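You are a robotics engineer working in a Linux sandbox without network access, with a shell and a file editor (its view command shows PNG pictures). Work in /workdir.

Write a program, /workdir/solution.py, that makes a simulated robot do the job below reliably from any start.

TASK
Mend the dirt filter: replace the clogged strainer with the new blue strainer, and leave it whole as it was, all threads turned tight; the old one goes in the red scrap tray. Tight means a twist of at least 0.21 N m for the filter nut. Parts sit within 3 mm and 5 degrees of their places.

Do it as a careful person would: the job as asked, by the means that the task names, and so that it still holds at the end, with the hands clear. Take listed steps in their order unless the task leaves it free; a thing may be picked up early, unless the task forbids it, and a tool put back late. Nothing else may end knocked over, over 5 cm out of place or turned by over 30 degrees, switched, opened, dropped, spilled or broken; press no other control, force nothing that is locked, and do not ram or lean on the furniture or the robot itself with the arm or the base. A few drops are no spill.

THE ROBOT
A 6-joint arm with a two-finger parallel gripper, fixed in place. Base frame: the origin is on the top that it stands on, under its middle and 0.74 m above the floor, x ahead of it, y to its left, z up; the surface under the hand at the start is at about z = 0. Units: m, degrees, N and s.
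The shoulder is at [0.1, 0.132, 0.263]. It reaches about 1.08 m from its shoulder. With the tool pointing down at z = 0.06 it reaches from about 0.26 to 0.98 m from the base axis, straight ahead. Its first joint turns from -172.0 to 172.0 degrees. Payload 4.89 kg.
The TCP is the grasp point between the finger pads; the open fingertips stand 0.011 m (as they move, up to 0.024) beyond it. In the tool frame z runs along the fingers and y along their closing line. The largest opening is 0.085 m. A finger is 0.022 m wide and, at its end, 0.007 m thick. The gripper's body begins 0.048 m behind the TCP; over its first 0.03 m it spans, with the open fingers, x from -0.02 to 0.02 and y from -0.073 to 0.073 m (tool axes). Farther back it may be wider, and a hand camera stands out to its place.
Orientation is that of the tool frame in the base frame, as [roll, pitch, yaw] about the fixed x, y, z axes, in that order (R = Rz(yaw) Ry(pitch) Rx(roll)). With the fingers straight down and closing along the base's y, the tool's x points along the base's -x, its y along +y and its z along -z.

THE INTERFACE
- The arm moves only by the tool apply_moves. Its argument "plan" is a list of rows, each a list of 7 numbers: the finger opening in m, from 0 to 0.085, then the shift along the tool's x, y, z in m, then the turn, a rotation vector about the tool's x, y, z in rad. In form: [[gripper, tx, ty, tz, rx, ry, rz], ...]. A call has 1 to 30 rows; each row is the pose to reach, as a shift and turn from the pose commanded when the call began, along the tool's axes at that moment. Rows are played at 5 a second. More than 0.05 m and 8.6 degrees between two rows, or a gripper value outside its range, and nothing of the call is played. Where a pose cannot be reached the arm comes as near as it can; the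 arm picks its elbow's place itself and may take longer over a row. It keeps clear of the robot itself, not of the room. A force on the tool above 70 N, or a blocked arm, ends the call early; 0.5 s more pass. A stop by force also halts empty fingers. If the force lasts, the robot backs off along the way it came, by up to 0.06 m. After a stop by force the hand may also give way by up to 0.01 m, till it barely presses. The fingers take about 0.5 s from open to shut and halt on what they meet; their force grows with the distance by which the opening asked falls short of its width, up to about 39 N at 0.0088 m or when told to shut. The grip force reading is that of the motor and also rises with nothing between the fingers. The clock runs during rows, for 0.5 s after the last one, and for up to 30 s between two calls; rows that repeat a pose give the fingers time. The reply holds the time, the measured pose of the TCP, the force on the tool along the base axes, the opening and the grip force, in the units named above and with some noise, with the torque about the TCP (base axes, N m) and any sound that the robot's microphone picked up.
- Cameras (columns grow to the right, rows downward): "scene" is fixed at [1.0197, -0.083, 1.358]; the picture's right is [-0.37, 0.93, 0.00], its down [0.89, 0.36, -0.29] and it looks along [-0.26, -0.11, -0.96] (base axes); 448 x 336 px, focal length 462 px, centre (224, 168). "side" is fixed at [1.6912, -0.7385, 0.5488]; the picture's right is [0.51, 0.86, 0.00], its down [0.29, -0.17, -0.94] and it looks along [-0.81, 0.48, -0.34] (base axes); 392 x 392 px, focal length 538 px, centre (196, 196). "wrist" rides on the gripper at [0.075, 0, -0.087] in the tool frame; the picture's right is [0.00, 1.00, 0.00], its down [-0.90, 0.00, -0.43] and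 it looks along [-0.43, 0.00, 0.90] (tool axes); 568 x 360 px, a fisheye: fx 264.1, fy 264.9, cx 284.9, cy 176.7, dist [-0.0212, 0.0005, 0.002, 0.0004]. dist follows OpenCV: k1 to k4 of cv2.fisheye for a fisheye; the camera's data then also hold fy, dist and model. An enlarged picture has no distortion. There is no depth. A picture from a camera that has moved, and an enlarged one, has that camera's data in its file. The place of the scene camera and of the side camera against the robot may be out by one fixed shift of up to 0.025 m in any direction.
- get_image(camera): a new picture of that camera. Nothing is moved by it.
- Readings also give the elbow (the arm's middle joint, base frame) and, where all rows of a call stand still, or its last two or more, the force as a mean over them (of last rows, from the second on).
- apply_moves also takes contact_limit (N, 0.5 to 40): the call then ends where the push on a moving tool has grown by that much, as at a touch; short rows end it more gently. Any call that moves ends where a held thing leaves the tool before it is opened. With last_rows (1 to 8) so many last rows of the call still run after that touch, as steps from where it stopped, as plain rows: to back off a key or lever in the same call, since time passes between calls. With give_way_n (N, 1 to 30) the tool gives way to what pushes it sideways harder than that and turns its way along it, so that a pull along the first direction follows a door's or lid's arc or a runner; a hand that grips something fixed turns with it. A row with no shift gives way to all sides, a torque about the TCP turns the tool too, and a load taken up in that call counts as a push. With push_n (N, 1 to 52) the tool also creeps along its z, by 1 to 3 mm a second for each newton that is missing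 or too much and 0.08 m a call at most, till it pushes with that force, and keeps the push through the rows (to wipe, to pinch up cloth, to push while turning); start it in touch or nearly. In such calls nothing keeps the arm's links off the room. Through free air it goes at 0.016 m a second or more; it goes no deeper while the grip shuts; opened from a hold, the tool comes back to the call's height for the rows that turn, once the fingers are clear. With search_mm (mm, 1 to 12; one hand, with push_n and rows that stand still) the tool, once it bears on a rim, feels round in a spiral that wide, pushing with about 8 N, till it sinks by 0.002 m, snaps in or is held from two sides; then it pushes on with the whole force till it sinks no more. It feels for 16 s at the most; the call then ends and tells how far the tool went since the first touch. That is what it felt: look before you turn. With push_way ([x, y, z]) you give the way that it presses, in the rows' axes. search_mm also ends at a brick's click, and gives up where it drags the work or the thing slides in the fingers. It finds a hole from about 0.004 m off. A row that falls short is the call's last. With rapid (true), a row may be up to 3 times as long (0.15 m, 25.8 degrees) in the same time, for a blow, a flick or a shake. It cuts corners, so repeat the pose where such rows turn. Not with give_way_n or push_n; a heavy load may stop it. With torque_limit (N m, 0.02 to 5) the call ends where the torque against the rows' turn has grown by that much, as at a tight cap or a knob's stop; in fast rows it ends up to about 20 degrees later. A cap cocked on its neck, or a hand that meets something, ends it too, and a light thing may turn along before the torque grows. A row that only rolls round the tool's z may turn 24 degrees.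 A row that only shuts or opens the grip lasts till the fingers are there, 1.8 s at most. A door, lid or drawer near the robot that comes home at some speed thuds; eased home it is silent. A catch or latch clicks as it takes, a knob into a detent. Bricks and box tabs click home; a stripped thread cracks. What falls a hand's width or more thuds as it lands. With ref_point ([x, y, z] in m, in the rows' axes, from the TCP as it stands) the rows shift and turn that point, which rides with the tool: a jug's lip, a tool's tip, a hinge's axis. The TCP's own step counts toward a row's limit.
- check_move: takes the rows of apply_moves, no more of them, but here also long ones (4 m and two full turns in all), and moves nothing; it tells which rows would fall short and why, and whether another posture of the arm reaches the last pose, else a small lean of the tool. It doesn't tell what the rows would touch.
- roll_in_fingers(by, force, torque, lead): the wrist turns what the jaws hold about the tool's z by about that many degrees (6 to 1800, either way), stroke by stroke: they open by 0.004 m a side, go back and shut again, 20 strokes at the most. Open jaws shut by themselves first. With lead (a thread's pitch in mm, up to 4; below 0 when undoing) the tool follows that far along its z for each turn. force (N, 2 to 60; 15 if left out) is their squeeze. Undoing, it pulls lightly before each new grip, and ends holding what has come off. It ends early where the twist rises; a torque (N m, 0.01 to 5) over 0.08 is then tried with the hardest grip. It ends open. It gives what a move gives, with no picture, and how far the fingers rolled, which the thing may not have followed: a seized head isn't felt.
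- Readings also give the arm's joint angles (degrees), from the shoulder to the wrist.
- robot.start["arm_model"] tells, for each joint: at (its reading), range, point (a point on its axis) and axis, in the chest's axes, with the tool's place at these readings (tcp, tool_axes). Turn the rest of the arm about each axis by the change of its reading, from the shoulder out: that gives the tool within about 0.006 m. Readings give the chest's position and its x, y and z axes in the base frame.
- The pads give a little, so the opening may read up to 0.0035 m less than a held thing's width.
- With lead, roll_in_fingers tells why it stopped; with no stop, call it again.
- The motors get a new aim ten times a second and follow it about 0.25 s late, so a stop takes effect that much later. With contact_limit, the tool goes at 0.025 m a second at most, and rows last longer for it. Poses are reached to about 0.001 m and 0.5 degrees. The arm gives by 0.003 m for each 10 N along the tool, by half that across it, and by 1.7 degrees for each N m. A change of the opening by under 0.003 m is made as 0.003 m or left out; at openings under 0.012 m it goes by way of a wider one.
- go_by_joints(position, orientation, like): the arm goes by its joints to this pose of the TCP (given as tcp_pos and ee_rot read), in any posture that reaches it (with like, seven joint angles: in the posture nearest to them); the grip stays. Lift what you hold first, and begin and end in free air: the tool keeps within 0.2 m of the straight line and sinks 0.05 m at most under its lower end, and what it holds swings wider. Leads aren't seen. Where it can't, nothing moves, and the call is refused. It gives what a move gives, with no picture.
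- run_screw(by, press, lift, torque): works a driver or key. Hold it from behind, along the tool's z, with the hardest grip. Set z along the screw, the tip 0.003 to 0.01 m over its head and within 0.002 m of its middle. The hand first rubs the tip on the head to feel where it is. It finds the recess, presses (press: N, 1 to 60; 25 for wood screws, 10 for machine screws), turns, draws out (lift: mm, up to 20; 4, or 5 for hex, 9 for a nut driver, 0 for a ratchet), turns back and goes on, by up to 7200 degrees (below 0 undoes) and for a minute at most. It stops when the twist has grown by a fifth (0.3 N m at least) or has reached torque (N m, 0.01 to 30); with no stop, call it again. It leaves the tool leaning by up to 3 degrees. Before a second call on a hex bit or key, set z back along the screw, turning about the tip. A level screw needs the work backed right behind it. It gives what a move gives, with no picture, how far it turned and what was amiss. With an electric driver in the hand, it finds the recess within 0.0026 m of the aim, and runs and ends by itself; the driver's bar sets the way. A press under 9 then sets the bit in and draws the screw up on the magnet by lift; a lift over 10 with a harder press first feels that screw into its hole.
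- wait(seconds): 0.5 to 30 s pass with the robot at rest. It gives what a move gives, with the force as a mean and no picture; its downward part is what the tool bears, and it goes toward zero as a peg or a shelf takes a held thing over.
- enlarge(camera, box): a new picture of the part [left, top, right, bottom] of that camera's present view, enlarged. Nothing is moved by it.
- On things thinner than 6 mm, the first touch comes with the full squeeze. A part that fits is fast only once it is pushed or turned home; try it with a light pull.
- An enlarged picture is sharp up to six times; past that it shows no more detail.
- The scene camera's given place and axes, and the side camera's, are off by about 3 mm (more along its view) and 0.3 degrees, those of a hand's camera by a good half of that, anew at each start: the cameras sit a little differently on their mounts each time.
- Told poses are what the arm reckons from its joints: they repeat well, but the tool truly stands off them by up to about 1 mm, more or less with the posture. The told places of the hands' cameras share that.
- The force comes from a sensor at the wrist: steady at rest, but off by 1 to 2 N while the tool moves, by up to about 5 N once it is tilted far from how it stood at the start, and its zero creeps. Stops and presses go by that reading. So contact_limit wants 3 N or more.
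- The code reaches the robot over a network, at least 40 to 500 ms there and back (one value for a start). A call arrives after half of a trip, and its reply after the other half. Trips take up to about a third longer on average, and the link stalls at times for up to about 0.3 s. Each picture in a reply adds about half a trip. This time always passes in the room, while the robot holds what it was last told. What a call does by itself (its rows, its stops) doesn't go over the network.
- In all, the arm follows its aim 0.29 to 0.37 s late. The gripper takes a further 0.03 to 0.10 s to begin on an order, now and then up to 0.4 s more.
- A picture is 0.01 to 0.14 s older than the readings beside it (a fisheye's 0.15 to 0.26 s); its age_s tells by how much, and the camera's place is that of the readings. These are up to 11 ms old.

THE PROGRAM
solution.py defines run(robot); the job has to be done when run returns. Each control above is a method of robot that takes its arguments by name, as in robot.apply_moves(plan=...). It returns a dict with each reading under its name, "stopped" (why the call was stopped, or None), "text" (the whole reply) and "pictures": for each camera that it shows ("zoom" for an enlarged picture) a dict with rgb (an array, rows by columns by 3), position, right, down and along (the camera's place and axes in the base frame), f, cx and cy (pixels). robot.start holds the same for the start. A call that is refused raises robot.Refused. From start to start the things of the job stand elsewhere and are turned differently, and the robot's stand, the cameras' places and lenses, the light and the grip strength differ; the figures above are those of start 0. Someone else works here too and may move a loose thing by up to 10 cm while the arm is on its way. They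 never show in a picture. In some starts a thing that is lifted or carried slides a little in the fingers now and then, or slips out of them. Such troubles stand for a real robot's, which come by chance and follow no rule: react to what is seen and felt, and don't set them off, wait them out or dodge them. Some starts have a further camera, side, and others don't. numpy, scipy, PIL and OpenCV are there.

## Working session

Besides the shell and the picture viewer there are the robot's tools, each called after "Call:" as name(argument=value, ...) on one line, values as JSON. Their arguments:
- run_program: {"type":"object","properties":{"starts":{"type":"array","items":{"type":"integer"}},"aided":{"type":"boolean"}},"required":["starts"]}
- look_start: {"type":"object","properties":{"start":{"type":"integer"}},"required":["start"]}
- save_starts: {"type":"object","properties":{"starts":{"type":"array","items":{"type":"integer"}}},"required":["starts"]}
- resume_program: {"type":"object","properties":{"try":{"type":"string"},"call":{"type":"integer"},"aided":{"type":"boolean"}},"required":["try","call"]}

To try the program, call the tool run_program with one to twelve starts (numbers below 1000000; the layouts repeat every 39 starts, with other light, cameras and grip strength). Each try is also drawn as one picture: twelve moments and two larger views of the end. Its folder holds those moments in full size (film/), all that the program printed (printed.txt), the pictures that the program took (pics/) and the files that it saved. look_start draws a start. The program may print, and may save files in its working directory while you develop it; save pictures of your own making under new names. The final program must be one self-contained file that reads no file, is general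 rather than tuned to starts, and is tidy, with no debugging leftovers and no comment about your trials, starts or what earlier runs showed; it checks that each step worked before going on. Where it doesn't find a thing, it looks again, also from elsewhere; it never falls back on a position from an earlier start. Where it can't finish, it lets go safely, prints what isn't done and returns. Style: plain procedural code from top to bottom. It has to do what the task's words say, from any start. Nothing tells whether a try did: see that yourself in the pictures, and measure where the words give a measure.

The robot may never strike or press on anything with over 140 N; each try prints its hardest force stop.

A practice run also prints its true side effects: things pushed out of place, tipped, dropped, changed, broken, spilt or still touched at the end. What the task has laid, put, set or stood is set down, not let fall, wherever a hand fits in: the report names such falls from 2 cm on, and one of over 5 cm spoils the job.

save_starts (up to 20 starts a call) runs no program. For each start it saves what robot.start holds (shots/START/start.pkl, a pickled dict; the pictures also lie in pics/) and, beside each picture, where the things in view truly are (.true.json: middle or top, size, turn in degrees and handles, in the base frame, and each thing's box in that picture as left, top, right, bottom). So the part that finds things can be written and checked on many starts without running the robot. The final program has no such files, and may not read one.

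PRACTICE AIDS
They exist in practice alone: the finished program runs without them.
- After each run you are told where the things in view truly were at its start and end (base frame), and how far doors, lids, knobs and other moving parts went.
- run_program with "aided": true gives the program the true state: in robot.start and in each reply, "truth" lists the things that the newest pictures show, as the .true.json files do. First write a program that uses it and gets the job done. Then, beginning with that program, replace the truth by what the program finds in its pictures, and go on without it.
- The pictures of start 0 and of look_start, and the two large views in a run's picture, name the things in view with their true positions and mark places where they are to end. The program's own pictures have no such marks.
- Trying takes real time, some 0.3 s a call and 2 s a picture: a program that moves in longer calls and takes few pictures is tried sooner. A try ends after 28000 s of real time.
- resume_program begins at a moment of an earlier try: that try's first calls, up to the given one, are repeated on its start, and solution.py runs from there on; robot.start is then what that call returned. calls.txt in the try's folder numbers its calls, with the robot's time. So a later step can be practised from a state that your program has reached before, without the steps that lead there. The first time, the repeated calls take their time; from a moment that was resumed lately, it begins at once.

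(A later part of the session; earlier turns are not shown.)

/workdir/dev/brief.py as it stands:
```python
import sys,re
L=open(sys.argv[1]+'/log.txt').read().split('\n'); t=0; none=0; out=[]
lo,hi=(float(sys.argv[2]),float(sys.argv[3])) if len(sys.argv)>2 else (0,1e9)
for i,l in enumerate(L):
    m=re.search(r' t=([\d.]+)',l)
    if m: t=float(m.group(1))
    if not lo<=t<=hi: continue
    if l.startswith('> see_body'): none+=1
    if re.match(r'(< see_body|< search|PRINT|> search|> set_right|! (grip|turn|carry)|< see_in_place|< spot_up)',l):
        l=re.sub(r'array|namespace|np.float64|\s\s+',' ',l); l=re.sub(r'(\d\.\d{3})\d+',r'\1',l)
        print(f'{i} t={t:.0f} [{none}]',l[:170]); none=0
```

Call:
run_program(starts=[85,86,87,88,89,90,91,92,93,94,95,125], aided=true)

```text
start 85: the program ran to its end; ended at 655 s after 368 calls; force stops 0; side effects: none; picture: runs/022_start85/film.png
truly, at the start (base frame, m): filter head middle [0.002, 0.544, 0.066], turned -116.0 degrees; blue strainer middle [-0.064, 0.334, 0.027], turned -115.0 degrees; filter bowl middle [0.002, 0.544, 0.08], turned -116.0 degrees; seal collar middle [0.002, 0.544, 0.118], turned -116.0 degrees; filter nut middle [0.002, 0.544, 0.131], turned -116.0 degrees; scrap top [0.275, 0.864, 0.004], turned -128.0 degrees; spares tray middle [-0.064, 0.334, 0.007], turned -115.0 degrees; dirt filter leaflet middle [0.226, 0.379, 0.133], turned -128.0 degrees
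truly, at the end (base frame, m): filter head middle [0.001, 0.544, 0.066], turned -116.0 degrees; blue strainer middle [0.002, 0.544, 0.069], turned -115.0 degrees; filter bowl middle [0.001, 0.544, 0.08], turned -116.0 degrees; filter nut middle [0.001, 0.544, 0.131], turned -60.0 degrees; clogged strainer middle [0.274, 0.863, 0.027], turned -115.0 degrees; scrap top [0.275, 0.865, 0.004], turned -128.0 degrees; dirt filter leaflet middle [0.241, 0.368, 0.133], turned -130.0 degrees; spares tray middle [-0.064, 0.334, 0.007], turned -115.0 degrees
the fingers did not close on the ring magnet; trying again
Done: the blue strainer is in, the nut is tight and the clogged strainer is in the scrap tray.

start 86: the program ran to its end; ended at 469 s after 318 calls; force stops 0; side effects: none; picture: runs/022_start86/film.png
truly, at the start (base frame, m): filter head middle [0.573, -0.022, 0.066], turned 152.0 degrees; blue strainer middle [0.37, 0.05, 0.027], turned 117.0 degrees; filter bowl middle [0.573, -0.022, 0.08], turned 152.0 degrees; seal collar middle [0.573, -0.022, 0.118], turned 152.0 degrees; filter nut middle [0.573, -0.022, 0.131], turned 152.0 degrees; scrap top [0.869, -0.301, 0.004], turned 140.0 degrees; spares tray middle [0.37, 0.05, 0.007], turned 117.0 degrees
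truly, at the end (base frame, m): filter head middle [0.573, -0.022, 0.066], turned 153.0 degrees; blue strainer middle [0.573, -0.022, 0.069], turned 117.0 degrees; filter bowl middle [0.573, -0.022, 0.08], turned 153.0 degrees; seal collar middle [0.572, -0.023, 0.118], turned 155.0 degrees; filter nut middle [0.573, -0.022, 0.131], turned -162.0 degrees; clogged strainer middle [0.866, -0.3, 0.027], turned 153.0 degrees; scrap top [0.869, -0.301, 0.004], turned 140.0 degrees; spares tray middle [0.37, 0.05, 0.007], turned 117.0 degrees; dirt filter leaflet middle [0.373, -0.293, 0.133], turned 140.0 degrees
Done: the blue strainer is in, the nut is tight and the clogged strainer is in the scrap tray.

start 87: the program ran to its end; ended at 572 s after 449 calls; force stops 0; side effects: none; picture: runs/022_start87/film.png
truly, at the start (base frame, m): filter head middle [0.494, -0.087, 0.066], turned 170.0 degrees; blue strainer middle [0.278, 0.095, 0.027], turned 164.0 degrees; filter bowl middle [0.494, -0.087, 0.08], turned 170.0 degrees; seal collar middle [0.494, -0.087, 0.118], turned 170.0 degrees; filter nut middle [0.494, -0.087, 0.131], turned 170.0 degrees; scrap top [0.754, -0.307, 0.004], turned 136.0 degrees; dirt filter leaflet middle [0.298, -0.303, 0.133], turned 137.0 degrees
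truly, at the end (base frame, m): filter head middle [0.494, -0.087, 0.066], turned 170.0 degrees; blue strainer middle [0.494, -0.088, 0.069], turned 163.0 degrees; ring magnet middle [0.493, -0.087, 0.098], turned 164.0 degrees; filter bowl middle [0.666, 0.017, 0.028], turned 170.0 degrees; seal collar middle [0.602, 0.033, 0.005], turned 170.0 degrees; filter nut middle [0.512, 0.072, 0.008], turned 102.0 degrees; clogged strainer middle [0.753, -0.307, 0.027], turned 170.0 degrees; scrap top [0.754, -0.307, 0.004], turned 136.0 degrees; spares tray middle [0.278, 0.095, 0.007], turned 164.0 degrees
the bowl slipped out of the fingers; trying again
Not done: putting on the bowl, and all that comes after it (the bowl was not found).

start 88: the program ran to its end; ended at 509 s after 313 calls; force stops 0; side effects: none; picture: runs/022_start88/film.png
truly, at the start (base frame, m): filter head middle [0.617, -0.056, 0.066], turned 159.0 degrees; blue strainer middle [0.394, 0.077, 0.027], turned 134.0 degrees; filter bowl middle [0.617, -0.056, 0.08], turned 159.0 degrees; seal collar middle [0.617, -0.056, 0.118], turned 159.0 degrees; filter nut middle [0.617, -0.056, 0.131], turned 159.0 degrees; scrap top [0.897, -0.267, 0.004], turned 141.0 degrees; dirt filter leaflet middle [0.327, -0.205, 0.133], turned 132.0 degrees
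truly, at the end (base frame, m): filter head middle [0.617, -0.056, 0.066], turned 159.0 degrees; blue strainer middle [0.616, -0.056, 0.069], turned 132.0 degrees; filter bowl middle [0.616, -0.056, 0.08], turned 160.0 degrees; seal collar middle [0.617, -0.056, 0.118], turned 153.0 degrees; filter nut middle [0.617, -0.056, 0.131], turned -170.0 degrees; clogged strainer middle [0.895, -0.267, 0.027], turned 159.0 degrees; scrap top [0.897, -0.267, 0.004], turned 141.0 degrees; dirt filter leaflet middle [0.327, -0.205, 0.133], turned 132.0 degrees; spares tray middle [0.394, 0.077, 0.007], turned 134.0 degrees
Done: the blue strainer is in, the nut is tight and the clogged strainer is in the scrap tray.

start 89: the program ran to its end; ended at 507 s after 310 calls; force stops 0; side effects: none; picture: runs/022_start89/film.png
truly, at the start (base frame, m): filter head middle [0.612, -0.099, 0.066], turned 158.0 degrees; blue strainer middle [0.357, 0.012, 0.027], turned 123.0 degrees; filter bowl middle [0.612, -0.099, 0.08], turned 158.0 degrees; seal collar middle [0.612, -0.099, 0.118], turned 158.0 degrees; filter nut middle [0.612, -0.099, 0.131], turned 158.0 degrees; scrap top [0.866, -0.394, 0.004], turned 136.0 degrees; spares tray middle [0.357, 0.012, 0.007], turned 123.0 degrees; dirt filter leaflet middle [0.365, -0.295, 0.133], turned 131.0 degrees
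truly, at the end (base frame, m): filter head middle [0.612, -0.099, 0.066], turned 158.0 degrees; blue strainer middle [0.612, -0.098, 0.069], turned 124.0 degrees; filter bowl middle [0.611, -0.099, 0.08], turned 156.0 degrees; seal collar middle [0.612, -0.099, 0.118], turned 155.0 degrees; filter nut middle [0.612, -0.099, 0.131], turned -167.0 degrees; clogged strainer middle [0.863, -0.392, 0.027], turned 157.0 degrees; scrap top [0.867, -0.394, 0.004], turned 136.0 degrees; dirt filter leaflet middle [0.365, -0.295, 0.133], turned 131.0 degrees
Done: the blue strainer is in, the nut is tight and the clogged strainer is in the scrap tray.

start 90: the program ran to its end; ended at 552 s after 324 calls; force stops 0; side effects: none; picture: runs/022_start90/film.png
truly, at the start (base frame, m): filter head middle [0.267, -0.464, 0.066], turned 127.0 degrees; blue strainer middle [0.067, -0.327, 0.027], turned 123.0 degrees; filter bowl middle [0.267, -0.464, 0.08], turned 127.0 degrees; seal collar middle [0.267, -0.464, 0.118], turned 127.0 degrees; filter nut middle [0.267, -0.464, 0.131], turned 127.0 degrees; scrap top [0.525, -0.74, 0.004], turned 132.0 degrees; red scrap tray middle [0.525, -0.74, 0.015], turned 132.0 degrees
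truly, at the end (base frame, m): filter head middle [0.267, -0.464, 0.066], turned 127.0 degrees; blue strainer middle [0.267, -0.464, 0.069], turned 123.0 degrees; filter bowl middle [0.267, -0.465, 0.08], turned 127.0 degrees; seal collar middle [0.267, -0.464, 0.118], turned 128.0 degrees; filter nut middle [0.267, -0.464, 0.131], turned 177.0 degrees; clogged strainer middle [0.526, -0.742, 0.027], turned 127.0 degrees; scrap top [0.526, -0.741, 0.004], turned 132.0 degrees; dirt filter leaflet middle [-0.028, -0.543, 0.133], turned 143.0 degrees; spares tray middle [0.067, -0.327, 0.007], turned 123.0 degrees
Done: the blue strainer is in, the nut is tight and the clogged strainer is in the scrap tray.

start 91: the program ran to its end; ended at 491 s after 316 calls; force stops 0; side effects: none; picture: runs/022_start91/film.png
truly, at the start (base frame, m): filter head middle [0.566, -0.166, 0.066], turned 141.0 degrees; blue strainer middle [0.379, 0.017, 0.027], turned 156.0 degrees; filter bowl middle [0.566, -0.166, 0.08], turned 141.0 degrees; seal collar middle [0.566, -0.166, 0.118], turned 141.0 degrees; filter nut middle [0.566, -0.166, 0.131], turned 141.0 degrees; scrap top [0.819, -0.404, 0.004], turned 132.0 degrees; dirt filter leaflet middle [0.392, -0.351, 0.133], turned 139.0 degrees
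truly, at the end (base frame, m): filter head middle [0.566, -0.166, 0.066], turned 141.0 degrees; blue strainer middle [0.566, -0.166, 0.069], turned 155.0 degrees; filter bowl middle [0.567, -0.166, 0.08], turned 142.0 degrees; seal collar middle [0.566, -0.165, 0.118], turned 142.0 degrees; filter nut middle [0.566, -0.166, 0.131], turned -176.0 degrees; clogged strainer middle [0.818, -0.402, 0.027], turned 142.0 degrees; scrap top [0.819, -0.404, 0.004], turned 132.0 degrees; dirt filter leaflet middle [0.392, -0.351, 0.133], turned 139.0 degrees; spares tray middle [0.379, 0.017, 0.007], turned 156.0 degrees
Done: the blue strainer is in, the nut is tight and the clogged strainer is in the scrap tray.

start 92: the program ran to its end; ended at 534 s after 321 calls; force stops 0; side effects: none; picture: runs/022_start92/film.png
truly, at the start (base frame, m): filter head middle [0.581, -0.053, 0.066], turned 113.0 degrees; blue strainer middle [0.359, 0.039, 0.027], turned 154.0 degrees; filter bowl middle [0.581, -0.053, 0.08], turned 113.0 degrees; seal collar middle [0.581, -0.053, 0.118], turned 113.0 degrees; filter nut middle [0.581, -0.053, 0.131], turned 113.0 degrees; scrap top [0.847, -0.372, 0.004], turned 135.0 degrees; dirt filter leaflet middle [0.377, -0.316, 0.133], turned 124.0 degrees
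truly, at the end (base frame, m): filter head middle [0.581, -0.053, 0.066], turned 113.0 degrees; filter bowl middle [0.581, -0.053, 0.08], turned 113.0 degrees; seal collar middle [0.581, -0.053, 0.118], turned 105.0 degrees; filter nut middle [0.581, -0.053, 0.131], turned 150.0 degrees; clogged strainer middle [0.845, -0.372, 0.027], turned 113.0 degrees; scrap top [0.847, -0.372, 0.004], turned 135.0 degrees; dirt filter leaflet middle [0.377, -0.316, 0.133], turned 124.0 degrees; spares tray middle [0.359, 0.039, 0.007], turned 154.0 degrees
Done: the blue strainer is in, the nut is tight and the clogged strainer is in the scrap tray.

start 93: the program ran to its end; ended at 612 s after 334 calls; force stops 0; side effects: none; picture: runs/022_start93/film.png
truly, at the start (base frame, m): filter head middle [0.23, -0.523, 0.066], turned 116.0 degrees; blue strainer middle [0.019, -0.411, 0.027], turned 137.0 degrees; filter bowl middle [0.23, -0.523, 0.08], turned 116.0 degrees; seal collar middle [0.23, -0.523, 0.118], turned 116.0 degrees; filter nut middle [0.23, -0.523, 0.131], turned 116.0 degrees; scrap top [0.505, -0.769, 0.004], turned 137.0 degrees
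truly, at the end (base frame, m): filter head middle [0.23, -0.522, 0.066], turned 116.0 degrees; blue strainer middle [0.23, -0.522, 0.069], turned 137.0 degrees; filter bowl middle [0.23, -0.522, 0.08], turned 116.0 degrees; seal collar middle [0.23, -0.522, 0.118], turned 116.0 degrees; filter nut middle [0.23, -0.522, 0.131], turned 175.0 degrees; clogged strainer middle [0.501, -0.768, 0.027], turned 116.0 degrees; scrap top [0.505, -0.769, 0.004], turned 137.0 degrees; dirt filter leaflet middle [0.062, -0.715, 0.133], turned 143.0 degrees; spares tray middle [0.018, -0.411, 0.007], turned 137.0 degrees
Done: the blue strainer is in, the nut is tight and the clogged strainer is in the scrap tray.

start 94: the program ran to its end; ended at 575 s after 404 calls; force stops 0; side effects: none; picture: runs/022_start94/film.png
truly, at the start (base frame, m): filter head middle [0.363, -0.474, 0.066], turned 91.0 degrees; blue strainer middle [0.259, -0.233, 0.027], turned 80.0 degrees; filter bowl middle [0.363, -0.474, 0.08], turned 91.0 degrees; seal collar middle [0.363, -0.474, 0.118], turned 91.0 degrees; filter nut middle [0.363, -0.474, 0.131], turned 91.0 degrees; scrap top [0.293, -0.853, 0.004], turned 88.0 degrees; dirt filter leaflet middle [0.001, -0.516, 0.133], turned 100.0 degrees
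truly, at the end (base frame, m): filter head middle [0.363, -0.474, 0.066], turned 91.0 degrees; blue strainer middle [0.363, -0.475, 0.069], turned 81.0 degrees; filter bowl middle [0.363, -0.474, 0.08], turned 91.0 degrees; seal collar middle [0.364, -0.475, 0.118], turned 94.0 degrees; filter nut middle [0.363, -0.474, 0.131], turned 139.0 degrees; clogged strainer middle [0.292, -0.852, 0.027], turned 176.0 degrees; scrap top [0.293, -0.853, 0.004], turned 88.0 degrees; spares tray middle [0.259, -0.233, 0.007], turned 80.0 degrees
the clogged strainer slipped out of the fingers; trying again
the ring magnet slipped out of the fingers; trying again
Done: the blue strainer is in, the nut is tight and the clogged strainer is in the scrap tray.

start 95: the program ran to its end; ended at 600 s after 313 calls; force stops 0; side effects: none; picture: runs/022_start95/film.png
truly, at the start (base frame, m): filter head middle [0.572, -0.052, 0.066], turned 122.0 degrees; blue strainer middle [0.339, 0.057, 0.027], turned 127.0 degrees; filter bowl middle [0.572, -0.052, 0.08], turned 122.0 degrees; seal collar middle [0.572, -0.052, 0.118], turned 122.0 degrees; filter nut middle [0.572, -0.052, 0.131], turned 122.0 degrees; scrap top [0.818, -0.379, 0.004], turned 132.0 degrees; dirt filter leaflet middle [0.29, -0.215, 0.133], turned 120.0 degrees
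truly, at the end (base frame, m): filter head middle [0.572, -0.052, 0.066], turned 122.0 degrees; blue strainer middle [0.572, -0.052, 0.069], turned 128.0 degrees; filter bowl middle [0.572, -0.053, 0.08], turned 122.0 degrees; seal collar middle [0.572, -0.052, 0.118], turned 121.0 degrees; filter nut middle [0.572, -0.052, 0.131], turned 146.0 degrees; clogged strainer middle [0.817, -0.379, 0.027], turned 122.0 degrees; scrap top [0.818, -0.379, 0.004], turned 132.0 degrees; dirt filter leaflet middle [0.29, -0.215, 0.133], turned 120.0 degrees; spares tray middle [0.339, 0.058, 0.007], turned 127.0 degrees
Done: the blue strainer is in, the nut is tight and the clogged strainer is in the scrap tray.

start 125: the program ran to its end; ended at 473 s after 322 calls; force stops 0; side effects: none; picture: runs/022_start125/film.png
truly, at the start (base frame, m): filter head middle [0.573, -0.022, 0.066], turned 152.0 degrees; blue strainer middle [0.37, 0.05, 0.027], turned 117.0 degrees; filter bowl middle [0.573, -0.022, 0.08], turned 152.0 degrees; seal collar middle [0.573, -0.022, 0.118], turned 152.0 degrees; filter nut middle [0.573, -0.022, 0.131], turned 152.0 degrees; scrap top [0.869, -0.301, 0.004], turned 140.0 degrees; dirt filter leaflet middle [0.373, -0.293, 0.133], turned 140.0 degrees
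truly, at the end (base frame, m): filter head middle [0.573, -0.022, 0.066], turned 153.0 degrees; blue strainer middle [0.573, -0.022, 0.069], turned 117.0 degrees; filter bowl middle [0.573, -0.022, 0.08], turned 153.0 degrees; seal collar middle [0.572, -0.022, 0.118], turned 155.0 degrees; filter nut middle [0.573, -0.022, 0.131], turned -163.0 degrees; clogged strainer middle [0.867, -0.3, 0.027], turned 154.0 degrees; scrap top [0.869, -0.301, 0.004], turned 140.0 degrees; spares tray middle [0.37, 0.05, 0.007], turned 117.0 degrees; dirt filter leaflet middle [0.373, -0.293, 0.133], turned 140.0 degrees
Done: the blue strainer is in, the nut is tight and the clogged strainer is in the scrap tray.
```

```bash
cd /workdir && ls runs | tail -30 && python3 dev/brief.py runs/022_start87 | tail -80
```

```text
016_start47
016_start48
016_start51
016_start7
019_start15
019_start45
019_start51
019_start78
019_start79
019_start80
019_start81
019_start82
019_start83
019_start84
019_start96
019_start97
020_start78
021_start78
022_start125
022_start85
022_start86
022_start87
022_start88
022_start89
022_start90
022_start91
022_start92
022_start93
022_start94
022_start95
7 t=3 [0] < spot_upright [ 0.495 -0.085 0.127] 
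84 t=119 [0] < see_in_place [0.512 0.071 0.000] 
97 t=128 [0] < see_in_place [ 0.494 -0.087 0.114 ] 
123 t=143 [0] < see_in_place [0.602 0.032 0.000] 
136 t=151 [0] < see_in_place [ 0.493 -0.087 0.046] 
162 t=167 [0] < see_in_place [ 0.655 -0.048 0.000] 
175 t=176 [0] < see_in_place [ 0.494 -0.087 0.092] 
201 t=192 [0] < see_in_place [0.589 0.124 0.000] 
216 t=204 [0] < see_in_place [ 0.494 -0.087 0.046] 
242 t=222 [0] < see_in_place [ 0.753 -0.307 0.004] 
248 t=225 [0] > search ['blue strainer']
257 t=231 [0] < spot_upright [0.278 0.094 0.003] 
258 t=231 [0] < search  (middle= ([0.278, 0.094, 0.026]), axis= ([0., 0., 1.])) 
273 t=241 [0] < see_in_place [0.278 0.094 0.003] 
306 t=268 [0] < see_in_place [0.589 0.124 0.000] 
340 t=295 [0] < see_in_place [ 0.655 -0.048 0.000] 
350 t=302 [0] ! carry: Mishap the bowl slipped out of the fingers
353 t=302 [0] PRINT the bowl slipped out of the fingers; trying again
362 t=305 [0] > search ['bowl']
551 t=566 [18] PRINT Not done: putting on the bowl, and all that comes after it (the bowl was not found).
```

```bash
cd /workdir && cat dev/p1_model.py dev/p2_vision.py
```

```text
"""Replace the clogged strainer of the dirt filter and put the filter together again.

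From the bottom up, the stud of the filter head carries the strainer, the ring magnet, the
bowl, the seal collar and the nut. The parts come off one by one and wait on the mat, the
clogged strainer goes in the scrap tray, and the stack is rebuilt on the blue strainer.
Lengths are in m and heights count from the bench top.
"""
from types import SimpleNamespace

import cv2
import numpy as np
from scipy.ndimage import gaussian_filter1d, map_coordinates
from scipy.optimize import least_squares
from scipy.spatial.transform import Rotation

UP = np.array([0.0, 0.0, 1.0])
STUD_TOP = 0.132
PITCH = 0.00125
TIGHT = 0.38            # N m, well over the 0.21 asked for
STROKE_END = 160.0      # degrees of the last joint, either way
SEARCH_Z = 0.36         # the hand passes over the leaflet
TRAVEL_Z = 0.19         # the empty hand passes over the filter
NEAR_FILTER = 0.13      # within this of the stud the hand cannot come down freely
LEANS = np.radians([-30, -15, 0, 15, 30, 45, 55])  # at these the camera and the wrist stay off the bench

# hole, rim: radii of the top face, whose rim is bevelled. skirt: depth of the lower outline.
# seat: height of the foot in the filter. meets: height of the foot where the close fit begins.
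# hold: height of the TCP over the foot in a grip. squeeze: how far the jaws aim under the width.
# profile: radius and height of the corners. reversible: both ends look alike.
# colour: that of the top face. tint: that of any side, in shade too.
STRAINER = dict(
    hole=0.01245, rim=0.01786, bevel=0.0006, skirt=None, height=0.046, width=0.035,
    seat=0.046, meets=0.053, hold=0.048, squeeze=0.005,
    profile=[(0.018, 0.0), (0.018, 0.046)], reversible=True)
PARTS = {
    "nut": SimpleNamespace(
        hole=0.0042, rim=0.0153, bevel=0.0005, skirt=None, height=0.016, width=0.031,
        seat=0.123, meets=STUD_TOP, hold=0.0255, squeeze=0.0065,
        profile=[(0.0075, 0.0), (0.0155, 0.0068), (0.0155, 0.015)], reversible=False,
        colour="brass", tint="dark brass"),
    "seal collar": SimpleNamespace(
        hole=0.00454, rim=0.01246, bevel=0.0006, skirt=0.0084, height=0.009, width=0.025,
        seat=0.114, meets=STUD_TOP, hold=0.0255, squeeze=0.0065,
        profile=[(0.0124, 0.0002), (0.0124, 0.0088)], reversible=True,
        colour="green", tint="green"),
    "bowl": SimpleNamespace(
        hole=0.00454, rim=0.0261, bevel=0.00257, skirt=None, height=0.068, width=0.0545,
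        seat=0.046, meets=0.068, hold=0.062, squeeze=0.0065,
        profile=[(0.0275, 0.0), (0.0275, 0.061), (0.0261, 0.0654), (0.02, 0.0675)], reversible=False,
        colour="black", tint="black"),
    "ring magnet": SimpleNamespace(
        hole=0.00454, rim=0.01795, bevel=0.0006, skirt=0.0114, height=0.012, width=0.035,
        seat=0.092, meets=STUD_TOP, hold=0.0265, squeeze=0.0065,
        profile=[(0.018, 0.0002), (0.018, 0.0118)], reversible=True,
        colour="red", tint="dark red"),
    "clogged strainer": SimpleNamespace(**STRAINER, colour="brown", tint="dark brown"),
    "blue strainer": SimpleNamespace(**STRAINER, colour="blue", tint="blue"),
}

# Hue (degrees), saturation and value, each from .. to.
COLOURS = {
    "mat": ((208, 242), (0.21, 0.72), (0.15, 1.0)),
    "brass": ((30, 80), (0.10, 0.90), (0.36, 1.0)),
    "dark brass": ((22, 85), (0.18, 1.0), (0.05, 1.0)),
    "yellow": ((35, 70), (0.45, 1.0), (0.35, 1.0)),
    "green": ((100, 170), (0.27, 1.0), (0.10, 1.0)),
    "black": ((0, 360), (0.0, 0.42), (0.0, 0.58)),
    "red": ((345, 375), (0.40, 1.0), (0.18, 1.0)),
    "dark red": ((335, 375), (0.40, 1.0), (0.08, 1.0)),
    "brown": ((10, 52), (0.18, 0.85), (0.08, 0.80)),
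    "dark brown": ((0, 55), (0.15, 0.90), (0.05, 0.80)),
    "blue": ((205, 240), (0.27, 1.0), (0.15, 1.0)),
    "white": ((0, 360), (0.0, 0.20), (0.62, 1.0)),
}


class Mishap(Exception):
    """A step did not work and may be tried again."""


class Unfinished(Exception):
    """The job cannot be finished."""


# ---------------------------------------------------------------- pictures

def point(xy, z):
    return np.array([xy[0], xy[1], z], float)


def distance(a, b):
    """Level distance between two places."""
    return float(np.hypot(a[0] - b[0], a[1] - b[1]))


def unit(vectors):
    return vectors / np.maximum(np.linalg.norm(vectors, axis=-1, keepdims=True), 1e-9)


def heading(angle):
    return np.array([np.cos(angle), np.sin(angle)])


def camera_axes(cam):
    return np.column_stack([cam["right"], cam["down"], cam["along"]])


def remounted(cam, mount):
    """The camera, shifted (m) and turned (rad) along its own axes by the six numbers of mount."""
    axes = camera_axes(cam)
    right, down, along = (axes @ Rotation.from_rotvec(mount[3:]).as_matrix()).T
    return dict(cam, position=cam["position"] + axes @ mount[:3], right=right, down=down, along=along)


def project(cam, points):
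    """Pixel columns and rows of points of the base frame."""
    x, y, z = np.moveaxis((points - cam["position"]) @ camera_axes(cam), -1, 0)
    if cam.get("model") == "fisheye":
        off_axis = np.maximum(np.hypot(x, y), 1e-9)
        angle = np.arctan2(off_axis, z)
        scale = angle * np.polyval([*cam["dist"][::-1], 1.0], angle ** 2) / off_axis
    else:
        scale = 1.0 / np.maximum(z, 1e-6)
    return cam["cx"] + cam["f"] * x * scale, cam["cy"] + cam.get("fy", cam["f"]) * y * scale


def top_view(cam, middle, half, cell):
    """The picture laid out on the level plane through middle: colours, and each cell's place."""
    steps = np.arange(-round(half / cell), round(half / cell) + 1) * cell
    x, y = np.meshgrid(middle[0] + steps, middle[1] + steps)
    places = np.dstack([x, y, np.full_like(x, middle[2])])
    u, v = project(cam, places)
    return cv2.remap(cam["rgb"], u.astype(np.float32), v.astype(np.float32), cv2.INTER_LINEAR), places


def coloured(rgb, colour):
    hue, saturation, value = cv2.split(cv2.cvtColor(rgb.astype(np.float32) / 255, cv2.COLOR_RGB2HSV))
    (h0, h1), (s0, s1), (v0, v1) = COLOURS[colour]
    return (((hue - h0) % 360 <= h1 - h0) & (saturation >= s0) & (saturation <= s1)
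            & (value > v0) & (value <= v1))


def blobs(mask):
    """The connected patches of a mask, the largest first."""
    _, labels, stats, _ = cv2.connectedComponentsWithStats(mask.astype(np.uint8))
    return [labels == i + 1 for i in np.argsort(-stats[1:, cv2.CC_STAT_AREA])[:40]]


def hull(mask):
    corners = cv2.convexHull(cv2.findNonZero(mask.astype(np.uint8)))
    return cv2.fillConvexPoly(np.zeros(mask.shape, np.uint8), corners, 1) > 0


def depth_inside(mask, cell):
    """How far each cell lies inside the mask."""
    padded = np.pad(mask, 1).astype(np.uint8)
    return cv2.distanceTransform(padded, cv2.DIST_L2, 5)[1:-1, 1:-1] * cell


def ring_candidates(part, cam, around, spread, count):
    """Likely middles of an upright part's top face, within spread of around and at its height."""
    drop = cam["position"][2] - around[2]
    cell = max(0.0003, 0.7 * drop / cam["f"], spread / 200)
    margin = int((part.rim + 0.003) / cell) + 2
    rgb, places = top_view(cam, around, spread + margin * cell, cell)
    shade = cv2.GaussianBlur(np.log(rgb.astype(np.float32) + 20), (0, 0), 1.0)
    dx, dy = cv2.Sobel(shade, -1, 1, 0) / 8, cv2.Sobel(shade, -1, 0, 1) / 8
    size = len(rgb) - 2 * margin
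    inner = np.s_[margin:-margin, margin:-margin]
    shrink = drop / (drop + part.bevel)
    rim_shift = (cam["position"] - around)[:2] * (1 - shrink)
    score = np.zeros((size, size), np.float32)
    for angle in np.arange(20) * np.pi / 20:
        way = heading(angle)
        edge = np.minimum(np.linalg.norm(dx * way[0] + dy * way[1], axis=2), 0.08)
        for offset in (part.hole * way, -part.hole * way,
                       rim_shift + part.rim * shrink * way, rim_shift - part.rim * shrink * way):
            column, row = margin + np.rint(offset / cell).astype(int)
            score += edge[row:row + size, column:column + size]
    radius = np.hypot(*np.meshgrid(*[np.arange(-margin, margin + 1) * cell] * 2))
    face = ((radius > part.hole + 0.001) & (radius < part.rim - 0.001)).astype(np.float32)
    glare = (rgb.min(axis=2) > 215) & (part.colour == "brass")
    share = cv2.filter2D((coloured(rgb, part.colour) | glare).astype(np.float32), -1, face / face.sum())[inner]
    score *= share * (share > 0.35)
    found = []
    while len(found) < count and score.max() > 0:
        best = places[inner][np.unravel_index(score.argmax(), score.shape)]
        found.append(best)
        score[np.linalg.norm(places[inner] - best, axis=2) < part.rim] = 0
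    return found


def ring_outline(part, cam, top, axis, on_stud):
    """Samples of a part's visible circles: radius, depth under the top, outward way and kind."""
    away = top - cam["position"]
    away = unit(away - axis * (away @ axis))
    angle = np.linspace(-np.pi, np.pi, 72, endpoint=False)
    ways = np.outer(np.cos(angle), away) + np.outer(np.sin(angle), np.cross(axis, away))
    circles = [(part.hole, 0.0, np.abs(angle) <= np.pi, True),
               (part.rim, part.bevel, np.abs(angle) <= (np.pi if part.colour == "black" else 1.5), False)]
    if part.skirt:
        circles.append((part.rim, part.skirt, np.abs(angle) > 2.1, False))
    samples = [(radius, depth, ways[i], is_hole) for radius, depth, seen, is_hole in circles
               for i in np.flatnonzero(seen)
               if not (on_stud and np.cos(angle[i]) > -0.3 and abs(np.sin(angle[i])) * radius < 0.0052)]
    return [np.array(column) for column in zip(*samples)]


def fit_ring(part, cam, top, on_stud=False, may_lean=False):
    """Fit a part's circles to the picture's edges, starting upright with the top face at top.

    Gives the top's middle, the part's axis and the share of the outline that was found.
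    """
    shade = np.log(cam["rgb"].astype(np.float32) + 20)
    eye = cam["position"]
    start = np.array([*top * 1000, 0.0, 0.0])
    slack = np.array([50, 50, 8] + [12 if may_lean else 0.05] * 2)
    rough = 2.5 if part.colour == "brass" else 1.0

    def pose(q):
        return q[:3] / 1000, Rotation.from_rotvec(np.radians([q[3], q[4], 0])).apply(UP)

    q = start
    for window in (0.002, 0.0012, 0.0008, 0.0006):
        top, axis = pose(q)
        radius, depth, ways, is_hole = ring_outline(part, cam, top, axis, on_stud)
        offsets = np.arange(-1, 1.001, 0.00004 / window) * window
        widths = np.where(is_hole, 1.0, min(rough, 0.002 / window))
        spokes = (top - depth[:, None, None] * axis
                  + (radius[:, None] + np.outer(widths, offsets))[..., None] * ways[:, None])
        u, v = project(cam, spokes)
        profile = np.dstack([map_coordinates(shade[..., k], [v, u], order=1, mode="nearest") for k in range(3)])
        slope = gaussian_filter1d(profile, 3, axis=1, order=1, mode="nearest")
        if part.colour != "black":
            slope[~is_hole] -= 0.8 * slope[~is_hole].mean(axis=2, keepdims=True)
        strength = np.linalg.norm(slope, axis=2) * (0.7 + 0.3 * np.cos(offsets / window * np.pi / 2))
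        peak = strength.argmax(axis=1)
        rows = np.arange(len(peak))
        clear = (strength[rows, peak] > 0.008) & (peak > 2) & (peak < len(offsets) - 3)
        rays = spokes[rows, peak] - eye
        tolerance = np.where(is_hole, 0.00012, 0.00012 * rough)

        def misses(q):
            top, axis = pose(q)
            middles = top - depth[:, None] * axis
            hits = eye + rays * (((middles - eye) @ axis) / (rays @ axis))[:, None]
            return (np.linalg.norm(hits - middles, axis=1) - radius) / tolerance

        q = least_squares(lambda q: np.concatenate([misses(q)[clear], (q - start) / slack]), q,
                          loss="cauchy", f_scale=window / 0.0006, max_nfev=20).x
    found = clear & (np.abs(misses(q)) < 2)
    shares = [found[~is_hole].mean()] + ([found[is_hole].mean()] if is_hole.sum() > 30 else [])
    top, axis = pose(q)
    return SimpleNamespace(top=top, axis=axis, quality=float(np.mean(shares)))


def measure_ring(part, cam, around, spread, rises=(0.0,), on_stud=False, may_lean=False):
    """The part's top face near around, tried at several heights along the line of sight; or None."""
    sight = around - cam["position"]
    fits = []
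    for rise in rises:
        for top in ring_candidates(part, cam, around + sight * rise / sight[2], spread, 1):
            fits.append(fit_ring(part, cam, top, on_stud, may_lean))
        if fits and fits[-1].quality > 0.85:
            break
    best = max(fits, key=lambda fit: fit.quality, default=None)
    return best if best and best.quality > 0.6 else None


def new_patches(part, cam, before):
    """Places where a thing of the part's size and tint has turned up since an earlier picture."""
    cell = 0.0025
    size = part.width / cell
    middle = point(cam["position"] + 0.3 * cam["along"], part.width / 2)
    rgb, places = top_view(cam, middle, 0.55, cell)
    old, _ = top_view(before, middle, 0.55, cell)
    shared = cv2.erode(np.minimum(rgb, old).max(axis=2), None, iterations=3) > 0
    old = old * np.float32(np.median(rgb[shared] / np.maximum(old[shared], 1), axis=0))  # the exposure may differ
    change = np.maximum(rgb - cv2.dilate(old, None), cv2.erode(old, None) - rgb).clip(0)
    new = shared * np.minimum(np.linalg.norm(change, axis=2) / 40, 1)
    patch, tinted = (cv2.GaussianBlur(mask, (0, 0), 0.4 * size) for mask in (new, new * coloured(rgb, part.tint)))
    score = (patch - cv2.GaussianBlur(new, (0, 0), size)) * np.minimum(3 * tinted / (patch + 0.01), 1)
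    found = []
    while score.max() > 0.08:
        found.append(places[np.unravel_index(score.argmax(), score.shape)])
        score[np.linalg.norm(places - found[-1], axis=2) < 0.05] = 0
    return found


def farthest(part, axes, ways):
    """From a part's middle to its farthest point along each way, for each lie of its axis."""
    along = (ways * axes).sum(axis=-1, keepdims=True)
    across = ways - along * axes
    radius, height = np.subtract(part.profile, [0, part.height / 2]).T
    corner = (radius * np.linalg.norm(across, axis=-1, keepdims=True) + height * along).argmax(axis=-1)[..., None]
    return radius[corner] * unit(across) + height[corner] * axes


def outline_match(part, cam, middles, axes, band):
    """For each pose of a part, the share of its outline that has its tint inside and an edge across."""
    sight = middles.mean(axis=0) - cam["position"]
    picture = np.dstack([np.log(cam["rgb"].astype(np.float32) + 20), coloured(cam["rgb"], part.tint)])
    picture = cv2.GaussianBlur(picture, (0, 0), 0.4 * band * cam["f"] / np.linalg.norm(sight))
    ways = Rotation.from_rotvec(np.outer(np.arange(36) * np.pi / 18, unit(sight))).apply(
        unit(np.cross(sight, [1, 0, 0])))
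    outline = middles[:, None] + farthest(part, axes[:, None], ways)
    inside, outside = (cv2.remap(picture, *np.float32(project(cam, outline + side * ways)), cv2.INTER_LINEAR,
                                 borderMode=cv2.BORDER_REPLICATE) for side in (-band, band))
    return (inside[..., 3] * np.tanh(np.linalg.norm((inside - outside)[..., :3], axis=2) / 0.4)).mean(axis=1)


def fit_body(part, cams, around):
    """Fit a part in any pose to pictures, by keeping the best of ever finer random changes."""
    random = np.random.default_rng(0)
    axes = random.normal(size=(150, 3))
    axes[:60, 2] = 0
    axes[60:70] = [UP, -UP] * 5
    axes, middles = unit(axes), np.tile(around, (len(axes), 1))
    stray = 0.015
    for band in np.geomspace(0.005, 0.0008, 14):
        count = len(axes)
        changes = random.normal(size=(2, count, 4500 // count, 3))
        changes[:, :, 0] = 0
        middles, axes = middles[:, None] + stray * changes[0], unit(axes[:, None] + 0.06 * changes[1])
        match = np.mean([outline_match(part, cam, middles.reshape(-1, 3), axes.reshape(-1, 3), band)
                         for cam in cams], axis=0).reshape(count, -1)
        kept = np.argsort(-match.max(axis=1))[:int(0.85 * count)]
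        best = kept, match.argmax(axis=1)[kept]
        middles, axes = middles[best], axes[best]
        stray = max(0.6 * stray, 0.5 * band)
    return SimpleNamespace(middle=middles[0], axis=axes[0], quality=float(match.max()))
```

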